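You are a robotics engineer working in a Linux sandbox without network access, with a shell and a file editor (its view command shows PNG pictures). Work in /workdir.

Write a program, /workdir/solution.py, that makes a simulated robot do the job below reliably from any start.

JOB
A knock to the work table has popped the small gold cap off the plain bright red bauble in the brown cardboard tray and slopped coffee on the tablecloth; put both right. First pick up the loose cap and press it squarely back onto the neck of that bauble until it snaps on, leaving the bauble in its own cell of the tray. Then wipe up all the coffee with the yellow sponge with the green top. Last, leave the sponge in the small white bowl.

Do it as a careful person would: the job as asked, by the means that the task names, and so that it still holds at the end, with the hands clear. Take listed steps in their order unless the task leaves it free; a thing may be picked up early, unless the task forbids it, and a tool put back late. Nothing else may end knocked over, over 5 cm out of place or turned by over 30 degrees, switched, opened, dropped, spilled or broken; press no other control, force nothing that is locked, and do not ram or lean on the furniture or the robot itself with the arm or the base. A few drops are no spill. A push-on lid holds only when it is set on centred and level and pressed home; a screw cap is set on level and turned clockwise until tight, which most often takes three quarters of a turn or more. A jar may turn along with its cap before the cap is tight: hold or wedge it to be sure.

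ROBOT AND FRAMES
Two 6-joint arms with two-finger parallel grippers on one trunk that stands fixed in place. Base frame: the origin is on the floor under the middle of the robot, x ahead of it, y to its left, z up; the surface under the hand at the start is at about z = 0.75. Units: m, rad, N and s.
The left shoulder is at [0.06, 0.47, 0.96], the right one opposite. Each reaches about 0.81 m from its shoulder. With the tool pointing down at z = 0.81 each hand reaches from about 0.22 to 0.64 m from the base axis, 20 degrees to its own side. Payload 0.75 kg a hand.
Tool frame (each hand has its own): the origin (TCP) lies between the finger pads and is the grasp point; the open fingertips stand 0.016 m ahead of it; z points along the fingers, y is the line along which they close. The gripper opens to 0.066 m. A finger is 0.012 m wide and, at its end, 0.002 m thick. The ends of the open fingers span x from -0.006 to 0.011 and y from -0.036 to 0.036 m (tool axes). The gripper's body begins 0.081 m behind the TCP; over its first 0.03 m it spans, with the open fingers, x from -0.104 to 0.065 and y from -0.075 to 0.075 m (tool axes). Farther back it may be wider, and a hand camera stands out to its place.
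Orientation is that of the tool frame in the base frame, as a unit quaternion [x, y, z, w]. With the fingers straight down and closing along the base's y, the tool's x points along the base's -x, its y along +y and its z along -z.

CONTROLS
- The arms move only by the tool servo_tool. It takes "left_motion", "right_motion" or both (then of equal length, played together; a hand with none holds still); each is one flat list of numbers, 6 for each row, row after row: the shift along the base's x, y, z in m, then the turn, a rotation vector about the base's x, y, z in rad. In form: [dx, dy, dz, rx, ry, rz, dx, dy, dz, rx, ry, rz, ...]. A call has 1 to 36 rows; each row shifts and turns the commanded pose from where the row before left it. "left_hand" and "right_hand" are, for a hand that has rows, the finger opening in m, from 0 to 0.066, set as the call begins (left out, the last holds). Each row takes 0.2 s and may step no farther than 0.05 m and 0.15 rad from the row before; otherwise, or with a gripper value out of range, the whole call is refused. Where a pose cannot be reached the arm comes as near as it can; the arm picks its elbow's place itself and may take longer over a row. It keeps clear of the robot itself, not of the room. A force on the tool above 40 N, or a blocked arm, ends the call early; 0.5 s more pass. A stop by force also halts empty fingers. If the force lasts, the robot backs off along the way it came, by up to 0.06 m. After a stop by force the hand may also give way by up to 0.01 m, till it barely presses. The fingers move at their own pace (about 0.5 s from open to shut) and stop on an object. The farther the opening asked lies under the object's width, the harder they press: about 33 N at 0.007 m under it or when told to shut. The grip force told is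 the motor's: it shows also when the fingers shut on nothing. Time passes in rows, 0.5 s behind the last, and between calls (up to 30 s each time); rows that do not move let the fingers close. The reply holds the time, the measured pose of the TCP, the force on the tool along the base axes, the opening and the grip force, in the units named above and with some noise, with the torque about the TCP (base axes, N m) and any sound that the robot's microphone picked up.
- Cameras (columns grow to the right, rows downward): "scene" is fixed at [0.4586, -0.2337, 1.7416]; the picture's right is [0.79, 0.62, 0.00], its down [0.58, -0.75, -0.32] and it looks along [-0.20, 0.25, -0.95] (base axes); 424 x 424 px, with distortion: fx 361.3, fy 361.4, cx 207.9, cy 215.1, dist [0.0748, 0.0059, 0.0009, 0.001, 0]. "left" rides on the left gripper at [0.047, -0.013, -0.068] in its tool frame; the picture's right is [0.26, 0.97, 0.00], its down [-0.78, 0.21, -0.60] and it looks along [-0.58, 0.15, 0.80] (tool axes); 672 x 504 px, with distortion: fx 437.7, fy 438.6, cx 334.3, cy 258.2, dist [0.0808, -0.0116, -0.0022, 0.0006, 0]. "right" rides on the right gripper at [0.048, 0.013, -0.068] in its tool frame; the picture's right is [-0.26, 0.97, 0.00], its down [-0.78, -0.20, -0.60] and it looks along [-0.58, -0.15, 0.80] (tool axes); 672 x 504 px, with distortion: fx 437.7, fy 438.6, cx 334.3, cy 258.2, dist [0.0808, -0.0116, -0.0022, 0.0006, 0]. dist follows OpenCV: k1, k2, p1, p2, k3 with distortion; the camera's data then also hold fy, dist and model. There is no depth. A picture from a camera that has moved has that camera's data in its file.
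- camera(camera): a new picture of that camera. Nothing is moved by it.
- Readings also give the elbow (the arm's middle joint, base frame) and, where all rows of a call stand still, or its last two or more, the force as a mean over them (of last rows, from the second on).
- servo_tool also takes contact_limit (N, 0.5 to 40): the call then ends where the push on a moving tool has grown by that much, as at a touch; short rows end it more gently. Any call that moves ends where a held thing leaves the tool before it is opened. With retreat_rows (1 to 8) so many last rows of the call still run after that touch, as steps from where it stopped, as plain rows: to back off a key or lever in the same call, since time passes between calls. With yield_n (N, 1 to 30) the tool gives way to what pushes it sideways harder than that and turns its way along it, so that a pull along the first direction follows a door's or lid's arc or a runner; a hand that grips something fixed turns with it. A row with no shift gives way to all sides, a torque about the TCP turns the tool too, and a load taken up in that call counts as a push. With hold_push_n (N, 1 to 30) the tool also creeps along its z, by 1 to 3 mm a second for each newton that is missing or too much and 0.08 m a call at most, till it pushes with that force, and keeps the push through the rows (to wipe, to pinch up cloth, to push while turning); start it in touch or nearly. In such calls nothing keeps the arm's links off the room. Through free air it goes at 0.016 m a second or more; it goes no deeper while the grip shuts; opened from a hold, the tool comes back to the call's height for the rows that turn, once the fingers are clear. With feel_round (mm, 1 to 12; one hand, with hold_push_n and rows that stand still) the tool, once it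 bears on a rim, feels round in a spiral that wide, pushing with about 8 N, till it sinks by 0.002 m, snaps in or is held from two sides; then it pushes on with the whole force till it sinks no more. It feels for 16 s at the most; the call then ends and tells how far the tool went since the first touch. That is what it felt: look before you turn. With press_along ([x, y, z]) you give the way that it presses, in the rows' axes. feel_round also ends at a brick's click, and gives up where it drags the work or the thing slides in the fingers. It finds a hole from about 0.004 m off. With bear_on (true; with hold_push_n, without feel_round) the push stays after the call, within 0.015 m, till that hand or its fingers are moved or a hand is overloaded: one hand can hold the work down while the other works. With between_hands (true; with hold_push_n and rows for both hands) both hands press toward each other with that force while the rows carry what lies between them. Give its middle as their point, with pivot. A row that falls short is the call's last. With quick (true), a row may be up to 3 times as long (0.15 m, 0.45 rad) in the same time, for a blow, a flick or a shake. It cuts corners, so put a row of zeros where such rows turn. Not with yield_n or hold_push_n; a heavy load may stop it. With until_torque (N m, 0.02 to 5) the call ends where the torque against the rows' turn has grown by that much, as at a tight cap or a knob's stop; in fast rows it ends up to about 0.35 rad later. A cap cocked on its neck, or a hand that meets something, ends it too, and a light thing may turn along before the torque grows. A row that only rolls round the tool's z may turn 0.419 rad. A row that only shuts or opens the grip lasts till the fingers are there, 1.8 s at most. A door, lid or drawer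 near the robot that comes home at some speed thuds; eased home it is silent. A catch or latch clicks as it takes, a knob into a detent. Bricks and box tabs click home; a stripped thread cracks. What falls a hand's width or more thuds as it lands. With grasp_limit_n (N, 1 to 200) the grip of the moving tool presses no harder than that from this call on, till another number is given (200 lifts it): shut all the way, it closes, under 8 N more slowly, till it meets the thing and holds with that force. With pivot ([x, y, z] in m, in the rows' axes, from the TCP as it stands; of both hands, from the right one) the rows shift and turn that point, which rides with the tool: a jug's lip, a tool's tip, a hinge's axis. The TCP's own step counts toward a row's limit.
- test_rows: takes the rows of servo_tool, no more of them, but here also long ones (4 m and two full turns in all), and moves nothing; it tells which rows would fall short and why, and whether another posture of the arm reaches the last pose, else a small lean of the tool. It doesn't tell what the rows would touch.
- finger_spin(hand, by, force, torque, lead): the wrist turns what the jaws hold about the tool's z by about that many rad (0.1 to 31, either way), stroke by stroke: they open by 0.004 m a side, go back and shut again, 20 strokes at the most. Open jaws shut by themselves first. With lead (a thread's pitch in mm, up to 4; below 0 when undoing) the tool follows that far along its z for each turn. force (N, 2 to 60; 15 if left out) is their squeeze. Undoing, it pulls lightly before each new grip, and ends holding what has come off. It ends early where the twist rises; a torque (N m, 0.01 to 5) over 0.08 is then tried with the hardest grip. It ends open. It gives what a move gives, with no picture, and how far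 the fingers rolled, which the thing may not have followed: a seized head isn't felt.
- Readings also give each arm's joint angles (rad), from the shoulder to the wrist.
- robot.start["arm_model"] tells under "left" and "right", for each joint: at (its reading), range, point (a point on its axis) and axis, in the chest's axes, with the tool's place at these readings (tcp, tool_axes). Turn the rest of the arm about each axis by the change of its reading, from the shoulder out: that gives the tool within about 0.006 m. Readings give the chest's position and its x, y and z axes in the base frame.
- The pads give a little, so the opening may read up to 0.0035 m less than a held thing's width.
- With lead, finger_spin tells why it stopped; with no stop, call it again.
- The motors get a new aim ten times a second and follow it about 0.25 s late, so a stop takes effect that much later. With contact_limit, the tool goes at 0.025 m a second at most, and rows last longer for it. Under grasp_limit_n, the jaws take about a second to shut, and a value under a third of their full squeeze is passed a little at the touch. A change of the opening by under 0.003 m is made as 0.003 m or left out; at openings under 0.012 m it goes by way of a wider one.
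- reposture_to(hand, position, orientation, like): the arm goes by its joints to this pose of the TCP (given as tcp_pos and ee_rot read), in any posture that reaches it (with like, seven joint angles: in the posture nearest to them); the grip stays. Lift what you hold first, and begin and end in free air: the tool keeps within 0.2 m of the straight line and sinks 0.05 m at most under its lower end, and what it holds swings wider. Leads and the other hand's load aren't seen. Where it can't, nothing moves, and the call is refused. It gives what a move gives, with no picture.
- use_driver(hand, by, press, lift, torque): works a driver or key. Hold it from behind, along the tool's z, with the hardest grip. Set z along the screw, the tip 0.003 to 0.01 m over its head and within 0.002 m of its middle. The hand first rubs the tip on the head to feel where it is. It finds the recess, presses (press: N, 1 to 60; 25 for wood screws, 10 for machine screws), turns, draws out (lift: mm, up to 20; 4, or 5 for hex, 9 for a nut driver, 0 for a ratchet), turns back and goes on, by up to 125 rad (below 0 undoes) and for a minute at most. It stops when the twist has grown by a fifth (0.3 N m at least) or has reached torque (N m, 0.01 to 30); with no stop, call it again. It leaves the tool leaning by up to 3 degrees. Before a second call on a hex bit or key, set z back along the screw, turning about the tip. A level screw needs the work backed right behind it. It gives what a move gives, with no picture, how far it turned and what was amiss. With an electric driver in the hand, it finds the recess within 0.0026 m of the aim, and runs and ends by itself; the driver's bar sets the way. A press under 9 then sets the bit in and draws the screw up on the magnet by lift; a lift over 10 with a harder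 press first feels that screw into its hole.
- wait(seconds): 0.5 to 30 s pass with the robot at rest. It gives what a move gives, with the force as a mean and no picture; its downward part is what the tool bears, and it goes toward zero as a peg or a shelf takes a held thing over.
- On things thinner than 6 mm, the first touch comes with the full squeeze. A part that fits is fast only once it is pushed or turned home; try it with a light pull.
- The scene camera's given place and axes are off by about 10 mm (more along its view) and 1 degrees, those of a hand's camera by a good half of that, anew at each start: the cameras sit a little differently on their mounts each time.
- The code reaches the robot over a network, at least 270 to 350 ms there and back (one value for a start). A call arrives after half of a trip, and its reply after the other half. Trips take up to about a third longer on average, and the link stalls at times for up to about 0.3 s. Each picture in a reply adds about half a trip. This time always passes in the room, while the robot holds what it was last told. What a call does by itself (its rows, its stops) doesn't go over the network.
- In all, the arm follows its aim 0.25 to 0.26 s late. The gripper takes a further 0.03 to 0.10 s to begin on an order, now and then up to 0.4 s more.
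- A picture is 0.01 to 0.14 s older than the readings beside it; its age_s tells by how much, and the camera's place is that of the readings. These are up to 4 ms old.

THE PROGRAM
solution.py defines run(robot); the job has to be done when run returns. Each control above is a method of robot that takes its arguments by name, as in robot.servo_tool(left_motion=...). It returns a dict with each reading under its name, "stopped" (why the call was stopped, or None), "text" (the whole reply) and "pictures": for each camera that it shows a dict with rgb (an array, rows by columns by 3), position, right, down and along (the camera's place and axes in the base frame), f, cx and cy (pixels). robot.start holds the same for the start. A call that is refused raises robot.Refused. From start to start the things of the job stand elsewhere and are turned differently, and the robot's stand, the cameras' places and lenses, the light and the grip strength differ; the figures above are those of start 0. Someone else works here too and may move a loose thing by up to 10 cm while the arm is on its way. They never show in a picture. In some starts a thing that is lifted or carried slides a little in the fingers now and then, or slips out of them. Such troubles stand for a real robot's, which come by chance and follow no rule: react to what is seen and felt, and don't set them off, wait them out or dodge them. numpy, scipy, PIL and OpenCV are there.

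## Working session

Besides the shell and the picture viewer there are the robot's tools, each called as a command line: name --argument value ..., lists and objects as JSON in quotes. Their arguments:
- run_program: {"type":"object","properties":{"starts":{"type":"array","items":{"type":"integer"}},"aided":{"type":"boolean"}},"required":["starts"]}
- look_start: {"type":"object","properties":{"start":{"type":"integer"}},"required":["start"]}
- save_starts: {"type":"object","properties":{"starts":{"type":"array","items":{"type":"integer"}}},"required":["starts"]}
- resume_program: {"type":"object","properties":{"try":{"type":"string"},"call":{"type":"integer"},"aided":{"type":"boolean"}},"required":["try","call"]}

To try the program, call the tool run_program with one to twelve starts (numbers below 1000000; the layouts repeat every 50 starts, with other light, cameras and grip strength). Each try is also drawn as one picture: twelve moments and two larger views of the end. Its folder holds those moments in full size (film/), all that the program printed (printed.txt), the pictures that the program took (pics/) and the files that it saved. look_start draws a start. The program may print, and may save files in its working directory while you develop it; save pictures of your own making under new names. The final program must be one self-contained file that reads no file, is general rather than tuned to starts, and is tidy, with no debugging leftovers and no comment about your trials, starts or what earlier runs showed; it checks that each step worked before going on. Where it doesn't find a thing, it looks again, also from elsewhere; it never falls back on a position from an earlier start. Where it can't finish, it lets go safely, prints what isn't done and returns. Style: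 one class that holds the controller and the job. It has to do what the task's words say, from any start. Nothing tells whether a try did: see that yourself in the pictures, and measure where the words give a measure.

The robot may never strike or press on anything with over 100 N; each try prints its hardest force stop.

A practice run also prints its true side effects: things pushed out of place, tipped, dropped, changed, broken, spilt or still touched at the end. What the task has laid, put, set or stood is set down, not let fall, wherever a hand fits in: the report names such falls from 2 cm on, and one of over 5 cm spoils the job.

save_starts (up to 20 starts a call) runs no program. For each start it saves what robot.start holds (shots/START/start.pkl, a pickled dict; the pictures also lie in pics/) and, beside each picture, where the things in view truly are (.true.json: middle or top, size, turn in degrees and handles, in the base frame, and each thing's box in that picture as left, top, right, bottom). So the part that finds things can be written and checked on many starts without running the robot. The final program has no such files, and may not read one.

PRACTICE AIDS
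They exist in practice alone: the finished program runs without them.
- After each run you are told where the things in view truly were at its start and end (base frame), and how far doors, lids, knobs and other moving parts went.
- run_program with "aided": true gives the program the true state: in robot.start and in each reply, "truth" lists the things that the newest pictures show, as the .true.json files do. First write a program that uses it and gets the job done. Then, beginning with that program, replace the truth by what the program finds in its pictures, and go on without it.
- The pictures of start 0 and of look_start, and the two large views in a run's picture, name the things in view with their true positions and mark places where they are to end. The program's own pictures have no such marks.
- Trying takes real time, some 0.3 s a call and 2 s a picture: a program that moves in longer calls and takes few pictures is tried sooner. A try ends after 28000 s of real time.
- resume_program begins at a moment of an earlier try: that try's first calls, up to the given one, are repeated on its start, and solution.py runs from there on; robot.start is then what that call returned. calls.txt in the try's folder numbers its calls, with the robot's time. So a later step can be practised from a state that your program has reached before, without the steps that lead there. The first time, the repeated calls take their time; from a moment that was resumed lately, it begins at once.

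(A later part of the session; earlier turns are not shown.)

run_program --starts '[1,6,8,9]' --aided true

```text
start 1: the program crashed; ended at 166 s after 83 calls; force stops 0; side effects: plain bauble tipped; plain bauble/cap tipped; plain bauble was pushed out of place; sponge was laid on the spill, not wiped over it; picture: runs/021_start1/film.png
truly, at the start (base frame, m): plain bauble middle [0.324, 0.278, 0.786], turned -90.0 degrees; sponge middle [0.263, -0.196, 0.766]; weighing bowl middle [0.414, -0.275, 0.774], turned -97.0 degrees; bauble cap middle [0.324, 0.134, 0.823], turned -90.0 degrees; bauble cap middle [0.324, 0.062, 0.823], turned -90.0 degrees; bauble cap middle [0.396, 0.134, 0.823], turned -90.0 degrees; bauble cap middle [0.324, 0.206, 0.823], turned -90.0 degrees; bauble cap middle [0.396, 0.206, 0.823], turned -90.0 degrees; plain bauble middle [0.324, 0.134, 0.786], turned -90.0 degrees; plain bauble middle [0.324, 0.062, 0.786], turned -90.0 degrees; plain bauble middle [0.396, 0.134, 0.786], turned -90.0 degrees; plain bauble middle [0.324, 0.206, 0.786], turned -90.0 degrees; plain bauble middle [0.396, 0.206, 0.786], turned -90.0 degrees; bauble cap middle [0.396, 0.278, 0.823], turned -90.0 degrees; bauble tray middle [0.36, 0.17, 0.764], turned -90.0 degrees; turntable switch middle [0.478, 0.107, 0.767], slid to 0.0 (shut 0.0, open 0.014)
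truly, at the end (base frame, m): plain bauble middle [0.318, 0.273, 0.786], turned -88.0 degrees; sponge middle [0.263, -0.196, 0.766]; weighing bowl middle [0.414, -0.275, 0.774], turned -97.0 degrees; bauble cap middle [0.396, 0.278, 0.823], turned -90.0 degrees; engraver switch middle [0.584, 0.287, 0.95], slid to 0.0 (shut 0.0, open 0.014); white print blank middle [0.495, 0.46, 0.751], turned -90.0 degrees; plain bauble middle [0.396, 0.278, 0.786], turned -90.0 degrees; heat press switch middle [0.484, 0.577, 0.771], slid to 0.0 (shut 0.0, open 0.014); bauble cap middle [0.294, 0.262, 0.814], turned 138.0 degrees; bauble cap middle [0.396, 0.206, 0.823], turned -90.0 degrees; bauble cap middle [0.324, 0.206, 0.823], turned -90.0 degrees; plain bauble middle [0.396, 0.206, 0.786], turned -90.0 degrees; plain bauble middle [0.324, 0.206, 0.786], turned -90.0 degrees; heat press lid middle [0.666, 0.62, 0.985], turned to 65.0 degrees (shut 0.0, open 65.0); clear acrylic blank middle [0.495, 0.235, 0.751], turned -90.0 degrees; laser engraver middle [0.69, 0.34, 0.868], turned -90.0 degrees
truly, parts that move: turntable switch slides from 0 (shut) to 14 (open) mm: 0 at the start, 0 to 0 on the way, 0 at the end; kitchen scale tare button slides from 0 (shut) to 2 (open) mm: -0 at the start, -0 to -0 on the way, -0 at the end; engraver switch slides from 0 (shut) to 14 (open) mm: 0 at the start, 0 to 0 on the way, 0 at the end; heat press lid turns from 0 (shut) to 65 (open) degrees: 65 at the start, 65 to 65 on the way, 65 at the end; turntable plate turns from 0 (shut) to 360 (open) degrees: 0 at the start, 0 to 0 on the way, 0 at the end; heat press switch slides from 0 (shut) to 14 (open) mm: 0 at the start, 0 to 0 on the way, 0 at the end
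Traceback (most recent call last):
  File "solution.py", line 1030, in run
    try: J.cap_bauble(); print('done')
         ~~~~~~~~~~~~^^
  File "solution.py", line 833, in cap_bauble
    held = self.take_cap("left")
  File "solution.py", line 1020, in g
    r=f(s,*a,**k)
  File "solution.py", line 845, in take_cap
    view, patch = self.locate(hand, self.spot_cap, "cap")
                  ~~~~~~~~~~~^^^^^^^^^^^^^^^^^^^^^^^^^^^^
  File "solution.py", line 1020, in g
    r=f(s,*a,**k)
  File "solution.py", line 820, in locate
    raise RuntimeError(f"the {name} was not found")
RuntimeError: the cap was not found

start 6: the program ran to its end; ended at 98 s after 49 calls; force stops 0; side effects: sponge was laid on the spill, not wiped over it; picture: runs/021_start6/film.png
truly, at the start (base frame, m): plain bauble middle [0.374, 0.328, 0.786], turned -90.0 degrees; sponge middle [0.39, -0.302, 0.766]; weighing bowl middle [0.439, -0.182, 0.774], turned 78.0 degrees; bauble cap middle [0.374, 0.112, 0.823], turned -90.0 degrees; bauble cap middle [0.374, 0.184, 0.823], turned -90.0 degrees; bauble cap middle [0.374, 0.256, 0.823], turned -90.0 degrees; bauble cap middle [0.446, 0.184, 0.823], turned -90.0 degrees; plain bauble middle [0.374, 0.112, 0.786], turned -90.0 degrees; plain bauble middle [0.374, 0.184, 0.786], turned -90.0 degrees; bauble cap middle [0.446, 0.256, 0.823], turned -90.0 degrees; plain bauble middle [0.374, 0.256, 0.786], turned -90.0 degrees; bauble cap middle [0.29, 0.07, 0.759], turned -90.0 degrees; plain bauble middle [0.446, 0.184, 0.786], turned -90.0 degrees; kitchen scale tare button middle [0.539, -0.105, 0.769], slid to -0.0 (shut 0.0, open 0.002); bauble tray middle [0.41, 0.22, 0.764], turned -90.0 degrees; plain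 bauble middle [0.446, 0.256, 0.786], turned -90.0 degrees
truly, at the end (base frame, m): plain bauble middle [0.373, 0.328, 0.786], turned -91.0 degrees; sponge middle [0.39, -0.302, 0.766]; weighing bowl middle [0.439, -0.182, 0.774], turned 78.0 degrees; bauble cap middle [0.374, 0.327, 0.823], turned -92.0 degrees; bauble cap middle [0.446, 0.328, 0.823], turned -90.0 degrees; bauble cap middle [0.374, 0.256, 0.823], turned -90.0 degrees; plain bauble middle [0.446, 0.328, 0.786], turned -90.0 degrees; bauble cap middle [0.446, 0.256, 0.823], turned -90.0 degrees; plain bauble middle [0.374, 0.256, 0.786], turned -90.0 degrees; plain bauble middle [0.446, 0.256, 0.786], turned -90.0 degrees; bauble cap middle [0.374, 0.184, 0.823], turned -90.0 degrees; bauble tray middle [0.41, 0.22, 0.764], turned -90.0 degrees; bauble cap middle [0.446, 0.184, 0.823], turned -90.0 degrees; plain bauble middle [0.374, 0.184, 0.786], turned -90.0 degrees; plain bauble middle [0.446, 0.184, 0.786], turned -90.0 degrees; clear acrylic blank middle [0.545, 0.285, 0.751], turned -90.0 degrees
truly, parts that move: kitchen scale tare button slides from 0 (shut) to 2 (open) mm: -0 at the start, -0 to -0 on the way, -0 at the end; heat press switch slides from 0 (shut) to 14 (open) mm: 0 at the start, 0 to 0 on the way, 0 at the end; engraver switch slides from 0 (shut) to 14 (open) mm: 0 at the start, 0 to 0 on the way, 0 at the end; turntable switch slides from 0 (shut) to 14 (open) mm: 0 at the start, 0 to 0 on the way, 0 at the end
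done

start 8: the program ran to its end; ended at 143 s after 75 calls; force stops 0; side effects: sponge was laid on the spill, not wiped over it; picture: runs/021_start8/film.png
truly, at the start (base frame, m): plain bauble middle [0.374, 0.228, 0.786], turned -90.0 degrees; sponge middle [0.313, -0.273, 0.766]; weighing bowl middle [0.442, -0.324, 0.774], turned 180.0 degrees; bauble cap middle [0.374, 0.084, 0.823], turned -90.0 degrees; bauble cap middle [0.374, 0.156, 0.823], turned -90.0 degrees; bauble cap middle [0.374, 0.012, 0.823], turned -90.0 degrees; kitchen scale tare button middle [0.539, -0.205, 0.769], slid to -0.0 (shut 0.0, open 0.002); plain bauble middle [0.374, 0.084, 0.786], turned -90.0 degrees; bauble cap middle [0.446, 0.084, 0.823], turned -90.0 degrees; plain bauble middle [0.374, 0.156, 0.786], turned -90.0 degrees; bauble cap middle [0.446, 0.156, 0.823], turned -90.0 degrees; plain bauble middle [0.374, 0.012, 0.786], turned -90.0 degrees; bauble cap middle [0.29, -0.03, 0.759], turned -90.0 degrees; bauble cap middle [0.446, 0.228, 0.823], turned -90.0 degrees; plain bauble middle [0.446, 0.084, 0.786], turned -90.0 degrees; plain bauble middle [0.446, 0.156, 0.786], turned -90.0 degrees
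truly, at the end (base frame, m): plain bauble middle [0.373, 0.225, 0.786], turned -90.0 degrees; sponge middle [0.313, -0.273, 0.766]; weighing bowl middle [0.442, -0.324, 0.774], turned 180.0 degrees; bauble cap middle [0.371, 0.221, 0.823], turned 0.0 degrees; bauble cap middle [0.446, 0.228, 0.823], turned -90.0 degrees; bauble cap middle [0.374, 0.156, 0.823], turned -90.0 degrees; plain bauble middle [0.446, 0.228, 0.786], turned -90.0 degrees; plain bauble middle [0.374, 0.156, 0.786], turned -90.0 degrees; plain bauble middle [0.446, 0.156, 0.786], turned -90.0 degrees; bauble cap middle [0.374, 0.084, 0.823], turned -90.0 degrees; bauble tray middle [0.41, 0.12, 0.764], turned -90.0 degrees; bauble cap middle [0.446, 0.084, 0.823], turned -90.0 degrees; plain bauble middle [0.374, 0.084, 0.786], turned -90.0 degrees; plain bauble middle [0.446, 0.084, 0.786], turned -90.0 degrees; clear acrylic blank middle [0.545, 0.185, 0.751], turned -90.0 degrees; bauble cap middle [0.374, 0.012, 0.823], turned -90.0 degrees
truly, parts that move: kitchen scale tare button slides from 0 (shut) to 2 (open) mm: -0 at the start, -0 to -0 on the way, -0 at the end; turntable switch slides from 0 (shut) to 14 (open) mm: 0 at the start, 0 to 0 on the way, 0 at the end
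done

start 9: the program ran to its end; ended at 130 s after 67 calls; force stops 0; side effects: sponge was laid on the spill, not wiped over it; picture: runs/021_start9/film.png
truly, at the start (base frame, m): plain bauble middle [0.374, 0.328, 0.786], turned -90.0 degrees; sponge middle [0.297, -0.223, 0.766]; weighing bowl middle [0.456, -0.22, 0.774], turned 32.0 degrees; bauble cap middle [0.374, 0.184, 0.823], turned -90.0 degrees; bauble cap middle [0.374, 0.256, 0.823], turned -90.0 degrees; bauble cap middle [0.446, 0.184, 0.823], turned -90.0 degrees; bauble cap middle [0.374, 0.112, 0.823], turned -90.0 degrees; bauble cap middle [0.446, 0.256, 0.823], turned -90.0 degrees; plain bauble middle [0.374, 0.184, 0.786], turned -90.0 degrees; plain bauble middle [0.374, 0.256, 0.786], turned -90.0 degrees; plain bauble middle [0.446, 0.184, 0.786], turned -90.0 degrees; bauble cap middle [0.446, 0.328, 0.823], turned -90.0 degrees; plain bauble middle [0.374, 0.112, 0.786], turned -90.0 degrees; plain bauble middle [0.446, 0.256, 0.786], turned -90.0 degrees; bauble tray middle [0.41, 0.22, 0.764], turned -90.0 degrees; plain bauble middle [0.446, 0.328, 0.786], turned -90.0 degrees
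truly, at the end (base frame, m): plain bauble middle [0.374, 0.328, 0.786], turned -90.0 degrees; sponge middle [0.297, -0.223, 0.766]; weighing bowl middle [0.456, -0.22, 0.774], turned 32.0 degrees; bauble cap middle [0.373, 0.329, 0.823], turned -89.0 degrees; bauble cap middle [0.446, 0.328, 0.823], turned -90.0 degrees; bauble cap middle [0.374, 0.256, 0.823], turned -90.0 degrees; plain bauble middle [0.446, 0.328, 0.786], turned -90.0 degrees; bauble cap middle [0.446, 0.256, 0.823], turned -90.0 degrees; plain bauble middle [0.374, 0.256, 0.786], turned -90.0 degrees; plain bauble middle [0.446, 0.256, 0.786], turned -90.0 degrees; bauble cap middle [0.374, 0.184, 0.823], turned -90.0 degrees; bauble tray middle [0.41, 0.22, 0.764], turned -90.0 degrees; bauble cap middle [0.446, 0.184, 0.823], turned -90.0 degrees; plain bauble middle [0.374, 0.184, 0.786], turned -90.0 degrees; plain bauble middle [0.446, 0.184, 0.786], turned -90.0 degrees; clear acrylic blank middle [0.545, 0.285, 0.751], turned -90.0 degrees
truly, parts that move: kitchen scale tare button slides from 0 (shut) to 2 (open) mm: -0 at the start, -0 to -0 on the way, -0 at the end; engraver switch slides from 0 (shut) to 14 (open) mm: 0 at the start, 0 to 0 on the way, 0 at the end; turntable switch slides from 0 (shut) to 14 (open) mm: 0 at the start, 0 to 0 on the way, 0 at the end
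done
```

```bash
cd /workdir && ls && wc -l src/*.py
```

```text
an1.py
an2.py
an3.py
an4.py
an5.py
an6.py
base.py
build.sh
dev.py
devbase.py
devcap.py
devprobe.py
devrun.py
devtouch.py
fing1.py
fing2.py
geo.py
job.py
kin.py
mont.py
over.py
pics
runs
sheet.py
sheet2.py
shots
solution.py
src
start0
t1.py
t10.py
t11.py
t12.py
t13.py
t2.py
t3.py
t4.py
t5.py
t6.py
t7.py
t8.py
t9.py
tab.py
tmp
vw.py
   47 src/00_head.py
   22 src/05_init.py
   92 src/10_geom.py
  182 src/15_arm.py
  130 src/20_calib.py
  116 src/25_plan.py
  134 src/30_close.py
   38 src/32_held.py
   60 src/38_seek.py
  166 src/40_cap.py
  987 total
```

```bash
cd /workdir && cat src/00_head.py src/05_init.py src/10_geom.py src/15_arm.py
```

```text
"""Cap the red bauble, wipe up the coffee and leave the sponge in the bowl."""
from itertools import chain
from types import SimpleNamespace

import cv2
import numpy as np
from scipy.ndimage import binary_fill_holes, gaussian_filter, map_coordinates
from scipy.optimize import least_squares
from scipy.spatial.transform import Rotation

UP = np.array([0.0, 0.0, 1.0])
AHEAD = np.array([1.0, 0.0, 0.0])
NOWHERE = np.zeros(3)
DOWNWARD = np.diag([-1.0, 1.0, -1.0])
JOINTS = [0, 1, 3, 4, 5, 6]
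TABLE_Z = 0.75

# The fingers in the tool frame; y counts outward from a pad's face.
TIP = np.array([0.0036, 0.0, 0.016])
FINGER_EDGES = (
    ((0.0095, 0.0042, 0.0110), (0.0142, 0.0142, -0.0120)),
    ((0.0072, -0.0001, 0.0160), (0.0000, -0.0001, 0.0160)),
    ((-0.0020, 0.0001, 0.0140), (-0.0129, 0.0031, -0.0160)),
)
PLAY = np.array([0.003, 0.015, 0.009, 0.003, 0.005, 0.003])
STIFFNESS = np.array([120.0, 200.0, 260.0, 40.0, 37.0, 40.0])
OPEN = 0.066
REACH = 0.585
TRAVEL_Z = 0.88

CAP_RADIUS = 0.008
CAP_HEIGHT = 0.0085
PETAL_RADIUS = 0.009
PETAL_DROP = 0.003
BALL_RADIUS = 0.030
BALL_Z = 0.784
NECK_RISE = 0.035
NECK_RADIUS = 0.0066
BORE_RADIUS = 0.00615
SPONGE = (0.090, 0.060, 0.032)
BOWL_RADIUS = 0.050
BOWL_HEIGHT = 0.049


class Job:
    """The controller of both arms and the steps of the job."""

    def __init__(self, robot):
        self.robot = robot
        self.now = dict(robot.start)
        self.arms = {hand: self.make_arm(hand) for hand in ("left", "right")}
        self.ball = self.arms["left"].tcp
        self.table = None
        self.snapped = False

    def make_arm(self, hand):
        start = self.robot.start
        model, chest = start["arm_model"][hand], np.array(start["chest position"])
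        position, axes = self.reading(hand)
        view = self.as_view(start["pictures"][hand])
        mount = (axes.T @ view.axes, (view.eye - position) @ axes)
        return SimpleNamespace(
            zero=np.array(model["at"])[JOINTS], points=np.array(model["point"])[JOINTS] + chest,
            hinges=self.unit(np.array(model["axis"])[JOINTS]), tcp=np.array(model["tcp"]) + chest,
            tool=Rotation.from_matrix(np.array(model["tool_axes"]).T).as_matrix(),
            aim=(position, axes), lag=np.c_[np.zeros(6), PLAY],
            doubt=np.tile(np.diag([0.008, 0.002]) ** 2, (6, 1, 1)),
            given_mount=mount, mount=mount, mount_views=[], fix=np.eye(3), laden=False)

    # ------------------------------------------------------------ geometry

    @staticmethod
    def turn(vector):
        return Rotation.from_rotvec(vector).as_matrix()

    @staticmethod
    def turn_of(matrix):
        return Rotation.from_matrix(matrix).as_rotvec()

    @staticmethod
    def unit(vector):
        vector = np.asarray(vector, float)
        return vector / np.maximum(np.linalg.norm(vector, axis=-1, keepdims=True), 1e-12)

    def swing(self, source, goal):
        """The shortest turn that takes one direction to another."""
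        source, goal = self.unit(source), self.unit(goal)
        axis = np.cross(source, goal)
        return self.turn(self.unit(axis) * np.arctan2(np.linalg.norm(axis), source @ goal))

    def ring(self, centre, axis, radius, count=48):
        angle = np.linspace(0, 2 * np.pi, count, endpoint=False)
        flat = np.c_[np.cos(angle), np.sin(angle), np.zeros(count)]
        return centre + radius * flat @ self.swing(UP, axis).T

    @staticmethod
    def as_view(picture):
        lens = np.array([[picture["f"], 0, picture["cx"]],
                         [0, picture.get("fy", picture["f"]), picture["cy"]], [0, 0, 1.0]])
        axes = np.array([picture["right"], picture["down"], picture["along"]], float).T
        return SimpleNamespace(rgb=np.asarray(picture["rgb"]), lens=lens,
                               dist=np.array(picture.get("dist", np.zeros(5)), float),
                               axes=Rotation.from_matrix(axes).as_matrix(),
                               eye=np.array(picture["position"], float))

    @staticmethod
    def pixels(view, points):
        local = (np.asarray(points, float) - view.eye) @ view.axes
        depth = np.maximum(local[..., 2], 1e-3)
        x, y = np.clip(local[..., 0] / depth, -2, 2), np.clip(local[..., 1] / depth, -2, 2)
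        k1, k2, p1, p2, k3 = view.dist
        r2 = x * x + y * y
        bounded = np.minimum(r2, 2.0)
        gain = 1 + bounded * (k1 + bounded * (k2 + bounded * k3))
        bent = np.stack([x * gain + 2 * p1 * x * y + p2 * (r2 + 2 * x * x),
                         y * gain + 2 * p2 * x * y + p1 * (r2 + 2 * y * y)], -1)
        return bent * np.diag(view.lens)[:2] + view.lens[:2, 2]

    def rays(self, view, pixels):
        flat = cv2.undistortPoints(np.array(pixels, float).reshape(-1, 1, 2), view.lens, view.dist)[:, 0]
        return self.unit(np.c_[flat, np.ones(len(flat))]) @ view.axes.T

    def on_plane(self, view, pixels, height):
        rays = self.rays(view, pixels)
        return view.eye + rays * (height - view.eye[2]) / np.minimum(rays[:, 2:], -1e-3)

    @staticmethod
    def sample(image, pixels):
        return map_coordinates(image, [pixels[..., 1], pixels[..., 0]], order=1, mode="nearest")

    @staticmethod
    def in_picture(view, pixels, margin=0):
        rows, columns = view.rgb.shape[:2]
        return np.all((pixels >= margin) & (pixels <= [columns - 1 - margin, rows - 1 - margin]), axis=-1)

    def seek_edges(self, image, pixels, normals, reach):
        """Where the image rises most steeply along each normal, and how steeply."""
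        steps = np.arange(-reach - 1.5, reach + 1.51, 0.25)
        profile = self.sample(image, pixels[:, None] + steps[None, :, None] * normals[:, None])
        slope = np.gradient(profile, 0.25, axis=1)
        peak = np.where(np.abs(steps) <= reach, slope, -np.inf).argmax(1)
        steepest = slope[np.arange(len(peak)), peak]
        weight = np.maximum(slope - 0.5 * steepest[:, None], 0) * (np.abs(steps - steps[peak, None]) <= 1.5)
        offset = (weight * steps).sum(1) / np.maximum(weight.sum(1), 1e-9)
        return pixels + offset[:, None] * normals, steepest

    def outward(self, outline):
        """The outward normals of a closed, convex outline."""
        along = np.roll(outline, -1, 0) - np.roll(outline, 1, 0)
        normals = self.unit(along[:, ::-1] * [1, -1])
        return normals * np.sign(np.sum(normals * (outline - outline.mean(0))))

    @staticmethod
    def blobs(mask, least, gap=3):
        """The connected parts of a mask as lists of pixels, the largest first."""
        kernel = cv2.getStructuringElement(cv2.MORPH_ELLIPSE, (gap, gap))
        joined = cv2.morphologyEx(mask.astype(np.uint8), cv2.MORPH_CLOSE, kernel)
        count, labels, stats, _ = cv2.connectedComponentsWithStats(joined)
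        order = sorted(range(1, count), key=lambda i: -stats[i, 4])
        return [np.argwhere(labels == i)[:, ::-1].astype(float) for i in order if stats[i, 4] >= least]

    # ------------------------------------------------------------- the arms

    def reading(self, hand):
        return (np.array(self.now[hand + "_tcp_pos"], float),
                Rotation.from_quat(self.now[hand + "_ee_rot"]).as_matrix())

    def pose(self, hand):
        """The fingertips' middle and the tool's axes, with the lean that the camera has shown."""
        position, axes = self.reading(hand)
        axes = self.arms[hand].fix @ axes
        return position + axes @ TIP, axes

    def opening(self, hand):
        return self.now[hand + "_grip_width"]

    def forward(self, arm, angles):
        rotation, shift, hinges, points = np.eye(3), np.zeros(3), [], []
        for hinge, point, angle in zip(arm.hinges, arm.points, angles - arm.zero):
            hinge, point = rotation @ hinge, rotation @ point + shift
            step = self.turn(hinge * angle)
            rotation, shift = step @ rotation, step @ (shift - point) + point
            hinges.append(hinge)
            points.append(point)
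        position = rotation @ arm.tcp + shift
        jacobian = np.vstack([np.cross(hinges, position - np.array(points)).T, np.array(hinges).T])
        return position, rotation @ arm.tool, jacobian

    def inverse(self, arm, position, axes, angles):
        for _ in range(12):
            here, facing, jacobian = self.forward(arm, angles)
            error = np.r_[position - here, self.turn_of(axes @ facing.T)]
            if np.abs(error).max() < 1e-6:
                break
            step = np.linalg.solve(jacobian.T @ jacobian + 1e-6 * np.eye(6), jacobian.T @ error)
            angles = angles + np.clip(step, -0.3, 0.3)
        return angles

    def joints(self, hand):
        coarse = np.array(self.now[hand + "_joint angles"], float)[JOINTS]
        return self.inverse(self.arms[hand], *self.reading(hand), coarse)

    def send(self, hand, aims, **options):
        """Play a list of commanded poses; False if the robot ended the call early."""
        arm = self.arms[hand]
        rows = []
        for position, axes in aims:
            step = np.r_[position - arm.aim[0], self.turn_of(axes @ arm.aim[1].T)]
            parts = 1 + int(max(np.linalg.norm(step[:3]) / 0.049, np.linalg.norm(step[3:]) / 0.148))
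            rows += [step / parts] * parts
            arm.aim = (position, axes)
        for first in range(0, len(rows), 36):
            motion = [float(value) for value in np.ravel(rows[first:first + 36])]
            self.now.update(self.robot.servo_tool(**{hand + "_motion": motion}, **options))
            self.snapped |= "snap" in self.now["text"].partition("heard:")[2]
            if self.now["stopped"]:
                self.lose_aim(hand)
                return False
        return True

    def lose_aim(self, hand):
        """After a stop the commanded pose is known only to lie near the tool."""
        arm = self.arms[hand]
        arm.aim = self.forward(arm, self.joints(hand) + arm.lag[:, 0])[:2]
        arm.doubt[:, 0, 0] += 0.012 ** 2

    def steer(self, hand, path, learn=True, rest=True, **options):
        """Lead the joints along a path, each command ahead of its joint by that joint's friction."""
        arm = self.arms[hand]
        first = before = self.joints(hand)
        lead, aims = np.zeros(6), []
        for angles in path:
            lead, before = np.clip(lead + (angles - before) / 0.0007, -1, 1), angles
            aims.append(self.forward(arm, angles + arm.lag[:, 0] + lead * arm.lag[:, 1])[:2])
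        if rest:
            aims += [aims[-1]] * 3 + [self.forward(arm, path[-1] + arm.lag[:, 0])[:2]]
        if not self.send(hand, aims, **options):
            return False
        travel = np.abs(path[-1] - first).max()
        arm.doubt += np.diag([0.0002 + 0.03 * travel, 0.0001 + 0.002 * travel]) ** 2
        for joint, miss in enumerate(path[-1] - self.joints(hand)):
            if learn and rest and abs(lead[joint]) > 0.9 and abs(miss) < 0.04:
                sense, doubt = np.array([1.0, lead[joint]]), arm.doubt[joint]
                gain = doubt @ sense / (sense @ doubt @ sense + (0.0018 + 0.01 * travel) ** 2)
                arm.lag[joint] += gain * miss
                doubt -= np.outer(gain, sense @ doubt)
        arm.lag[:, 1] = np.clip(arm.lag[:, 1], 0.3 * PLAY, 1.8 * PLAY)
        return True

    def follow(self, hand, poses, **options):
        arm, path = self.arms[hand], [self.joints(hand)]
        for tip, axes in poses:
            path.append(self.inverse(arm, tip - axes @ TIP, arm.fix.T @ axes, path[-1]))
        return self.steer(hand, path[1:], **options)

    def line(self, start, goal, step):
        """Poses along a straight way that begins and ends gently."""
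        shift, turn = goal[0] - start[0], self.turn_of(goal[1] @ start[1].T)
        count = 2 + int(max(np.linalg.norm(shift) / step, np.linalg.norm(turn) / 0.09))
        shares = (1 - np.cos(np.pi * np.arange(1, count + 1) / count)) / 2
        return [(start[0] + share * shift, self.turn(share * turn) @ start[1]) for share in shares]

    def move(self, hand, tip, axes=None, step=0.025, **options):
        start = self.pose(hand)
        goal = (np.array(tip, float), start[1] if axes is None else axes)
        return self.follow(hand, self.line(start, goal, step), **options)

    def settle(self, hand, tip, axes, tolerance, tries=5, **options):
        """Move again and again till the fingertips rest near enough to a place."""
        for _ in range(tries):
            if not self.move(hand, tip, axes, **options):
                return False
            if np.linalg.norm(self.pose(hand)[0] - tip) < tolerance:
                break
        return True

    def travel(self, hand, tip, axes=DOWNWARD, **options):
        """Go up, across above everything on the table, and down."""
        start, goal = self.pose(hand), (np.array(tip, float), axes)
        if np.linalg.norm((goal[0] - start[0])[:2]) < 0.02:
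            return self.move(hand, *goal, **options)
        corners = [(np.r_[place[:2], max(place[2], TRAVEL_Z)], facing) for place, facing in (start, goal)]
        stops = [start] + corners + [goal]
        legs = [leg for leg in zip(stops, stops[1:]) if np.linalg.norm(leg[0][0] - leg[1][0]) > 0]
        return self.follow(hand, [pose for leg in legs for pose in self.line(*leg, 0.025)], **options)

    def point(self, hand, offset):
        """The place of a point that rides with the fingertips, and how each joint moves it."""
        arm = self.arms[hand]
        position, axes, jacobian = self.forward(arm, self.joints(hand))
        lever = arm.fix @ axes @ (TIP + offset)
        return position + lever, jacobian[:3] + np.cross(jacobian[3:].T, lever).T

    def dip(self, hand, offset, height, **options):
        """Raise or lower a point by the shoulder alone, so that friction holds the other joints still."""
        angles = self.joints(hand)
        place, jacobian = self.point(hand, offset)
        change = np.eye(6)[1] * (height - place[2]) / jacobian[2, 1]
        return self.steer(hand, [angles + share * change for share in (0.25, 0.5, 0.75, 1)], learn=False, **options)

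    def press(self, hand, force):
        """Push straight down: each joint is asked for as much more as its share of the force bends it."""
        arm = self.arms[hand]
        bend = -force * self.point(hand, NOWHERE)[1][2] / STIFFNESS
        bend[1] += arm.lag[1, 1] if force else 0
        goal = self.forward(arm, self.joints(hand) + arm.lag[:, 0] + bend)[:2]
        return self.send(hand, self.line(arm.aim, goal, 1.0))

    def outreach(self, hand, place):
        """The level way from the shoulder to a place."""
        return (place - self.arms[hand].points[1]) * [1, 1, 0]

    def within(self, hand, place, reach):
        way = self.outreach(hand, place)
        return place - self.unit(way) * max(np.linalg.norm(way) - reach, 0)

    def grip(self, hand, opening, force=None):
        options = {hand + "_hand": float(opening)}
        if force:
            options["grasp_limit_n"] = force
        self.send(hand, [self.arms[hand].aim] * (7 if force else 3), **options)
        return self.opening(hand)

    def look(self, camera):
        return self.placed(self.robot.camera(camera=camera)["pictures"][camera], camera)

    def placed(self, picture, camera):
        """A picture with the best known place of its camera."""
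        view = self.as_view(picture)
        if camera in self.arms:
            axes, eye = self.arms[camera].given_mount
            view.read_tool = view.axes @ axes.T
            view.tcp = view.eye - view.read_tool @ eye
            view.opening = self.opening(camera)
            self.relocate(view, camera)
        return view

    def relocate(self, view, hand):
        arm = self.arms[hand]
        view.tool = arm.fix @ view.read_tool
        view.axes = view.tool @ arm.mount[0]
        view.eye = view.tcp + view.tool @ arm.mount[1]
```

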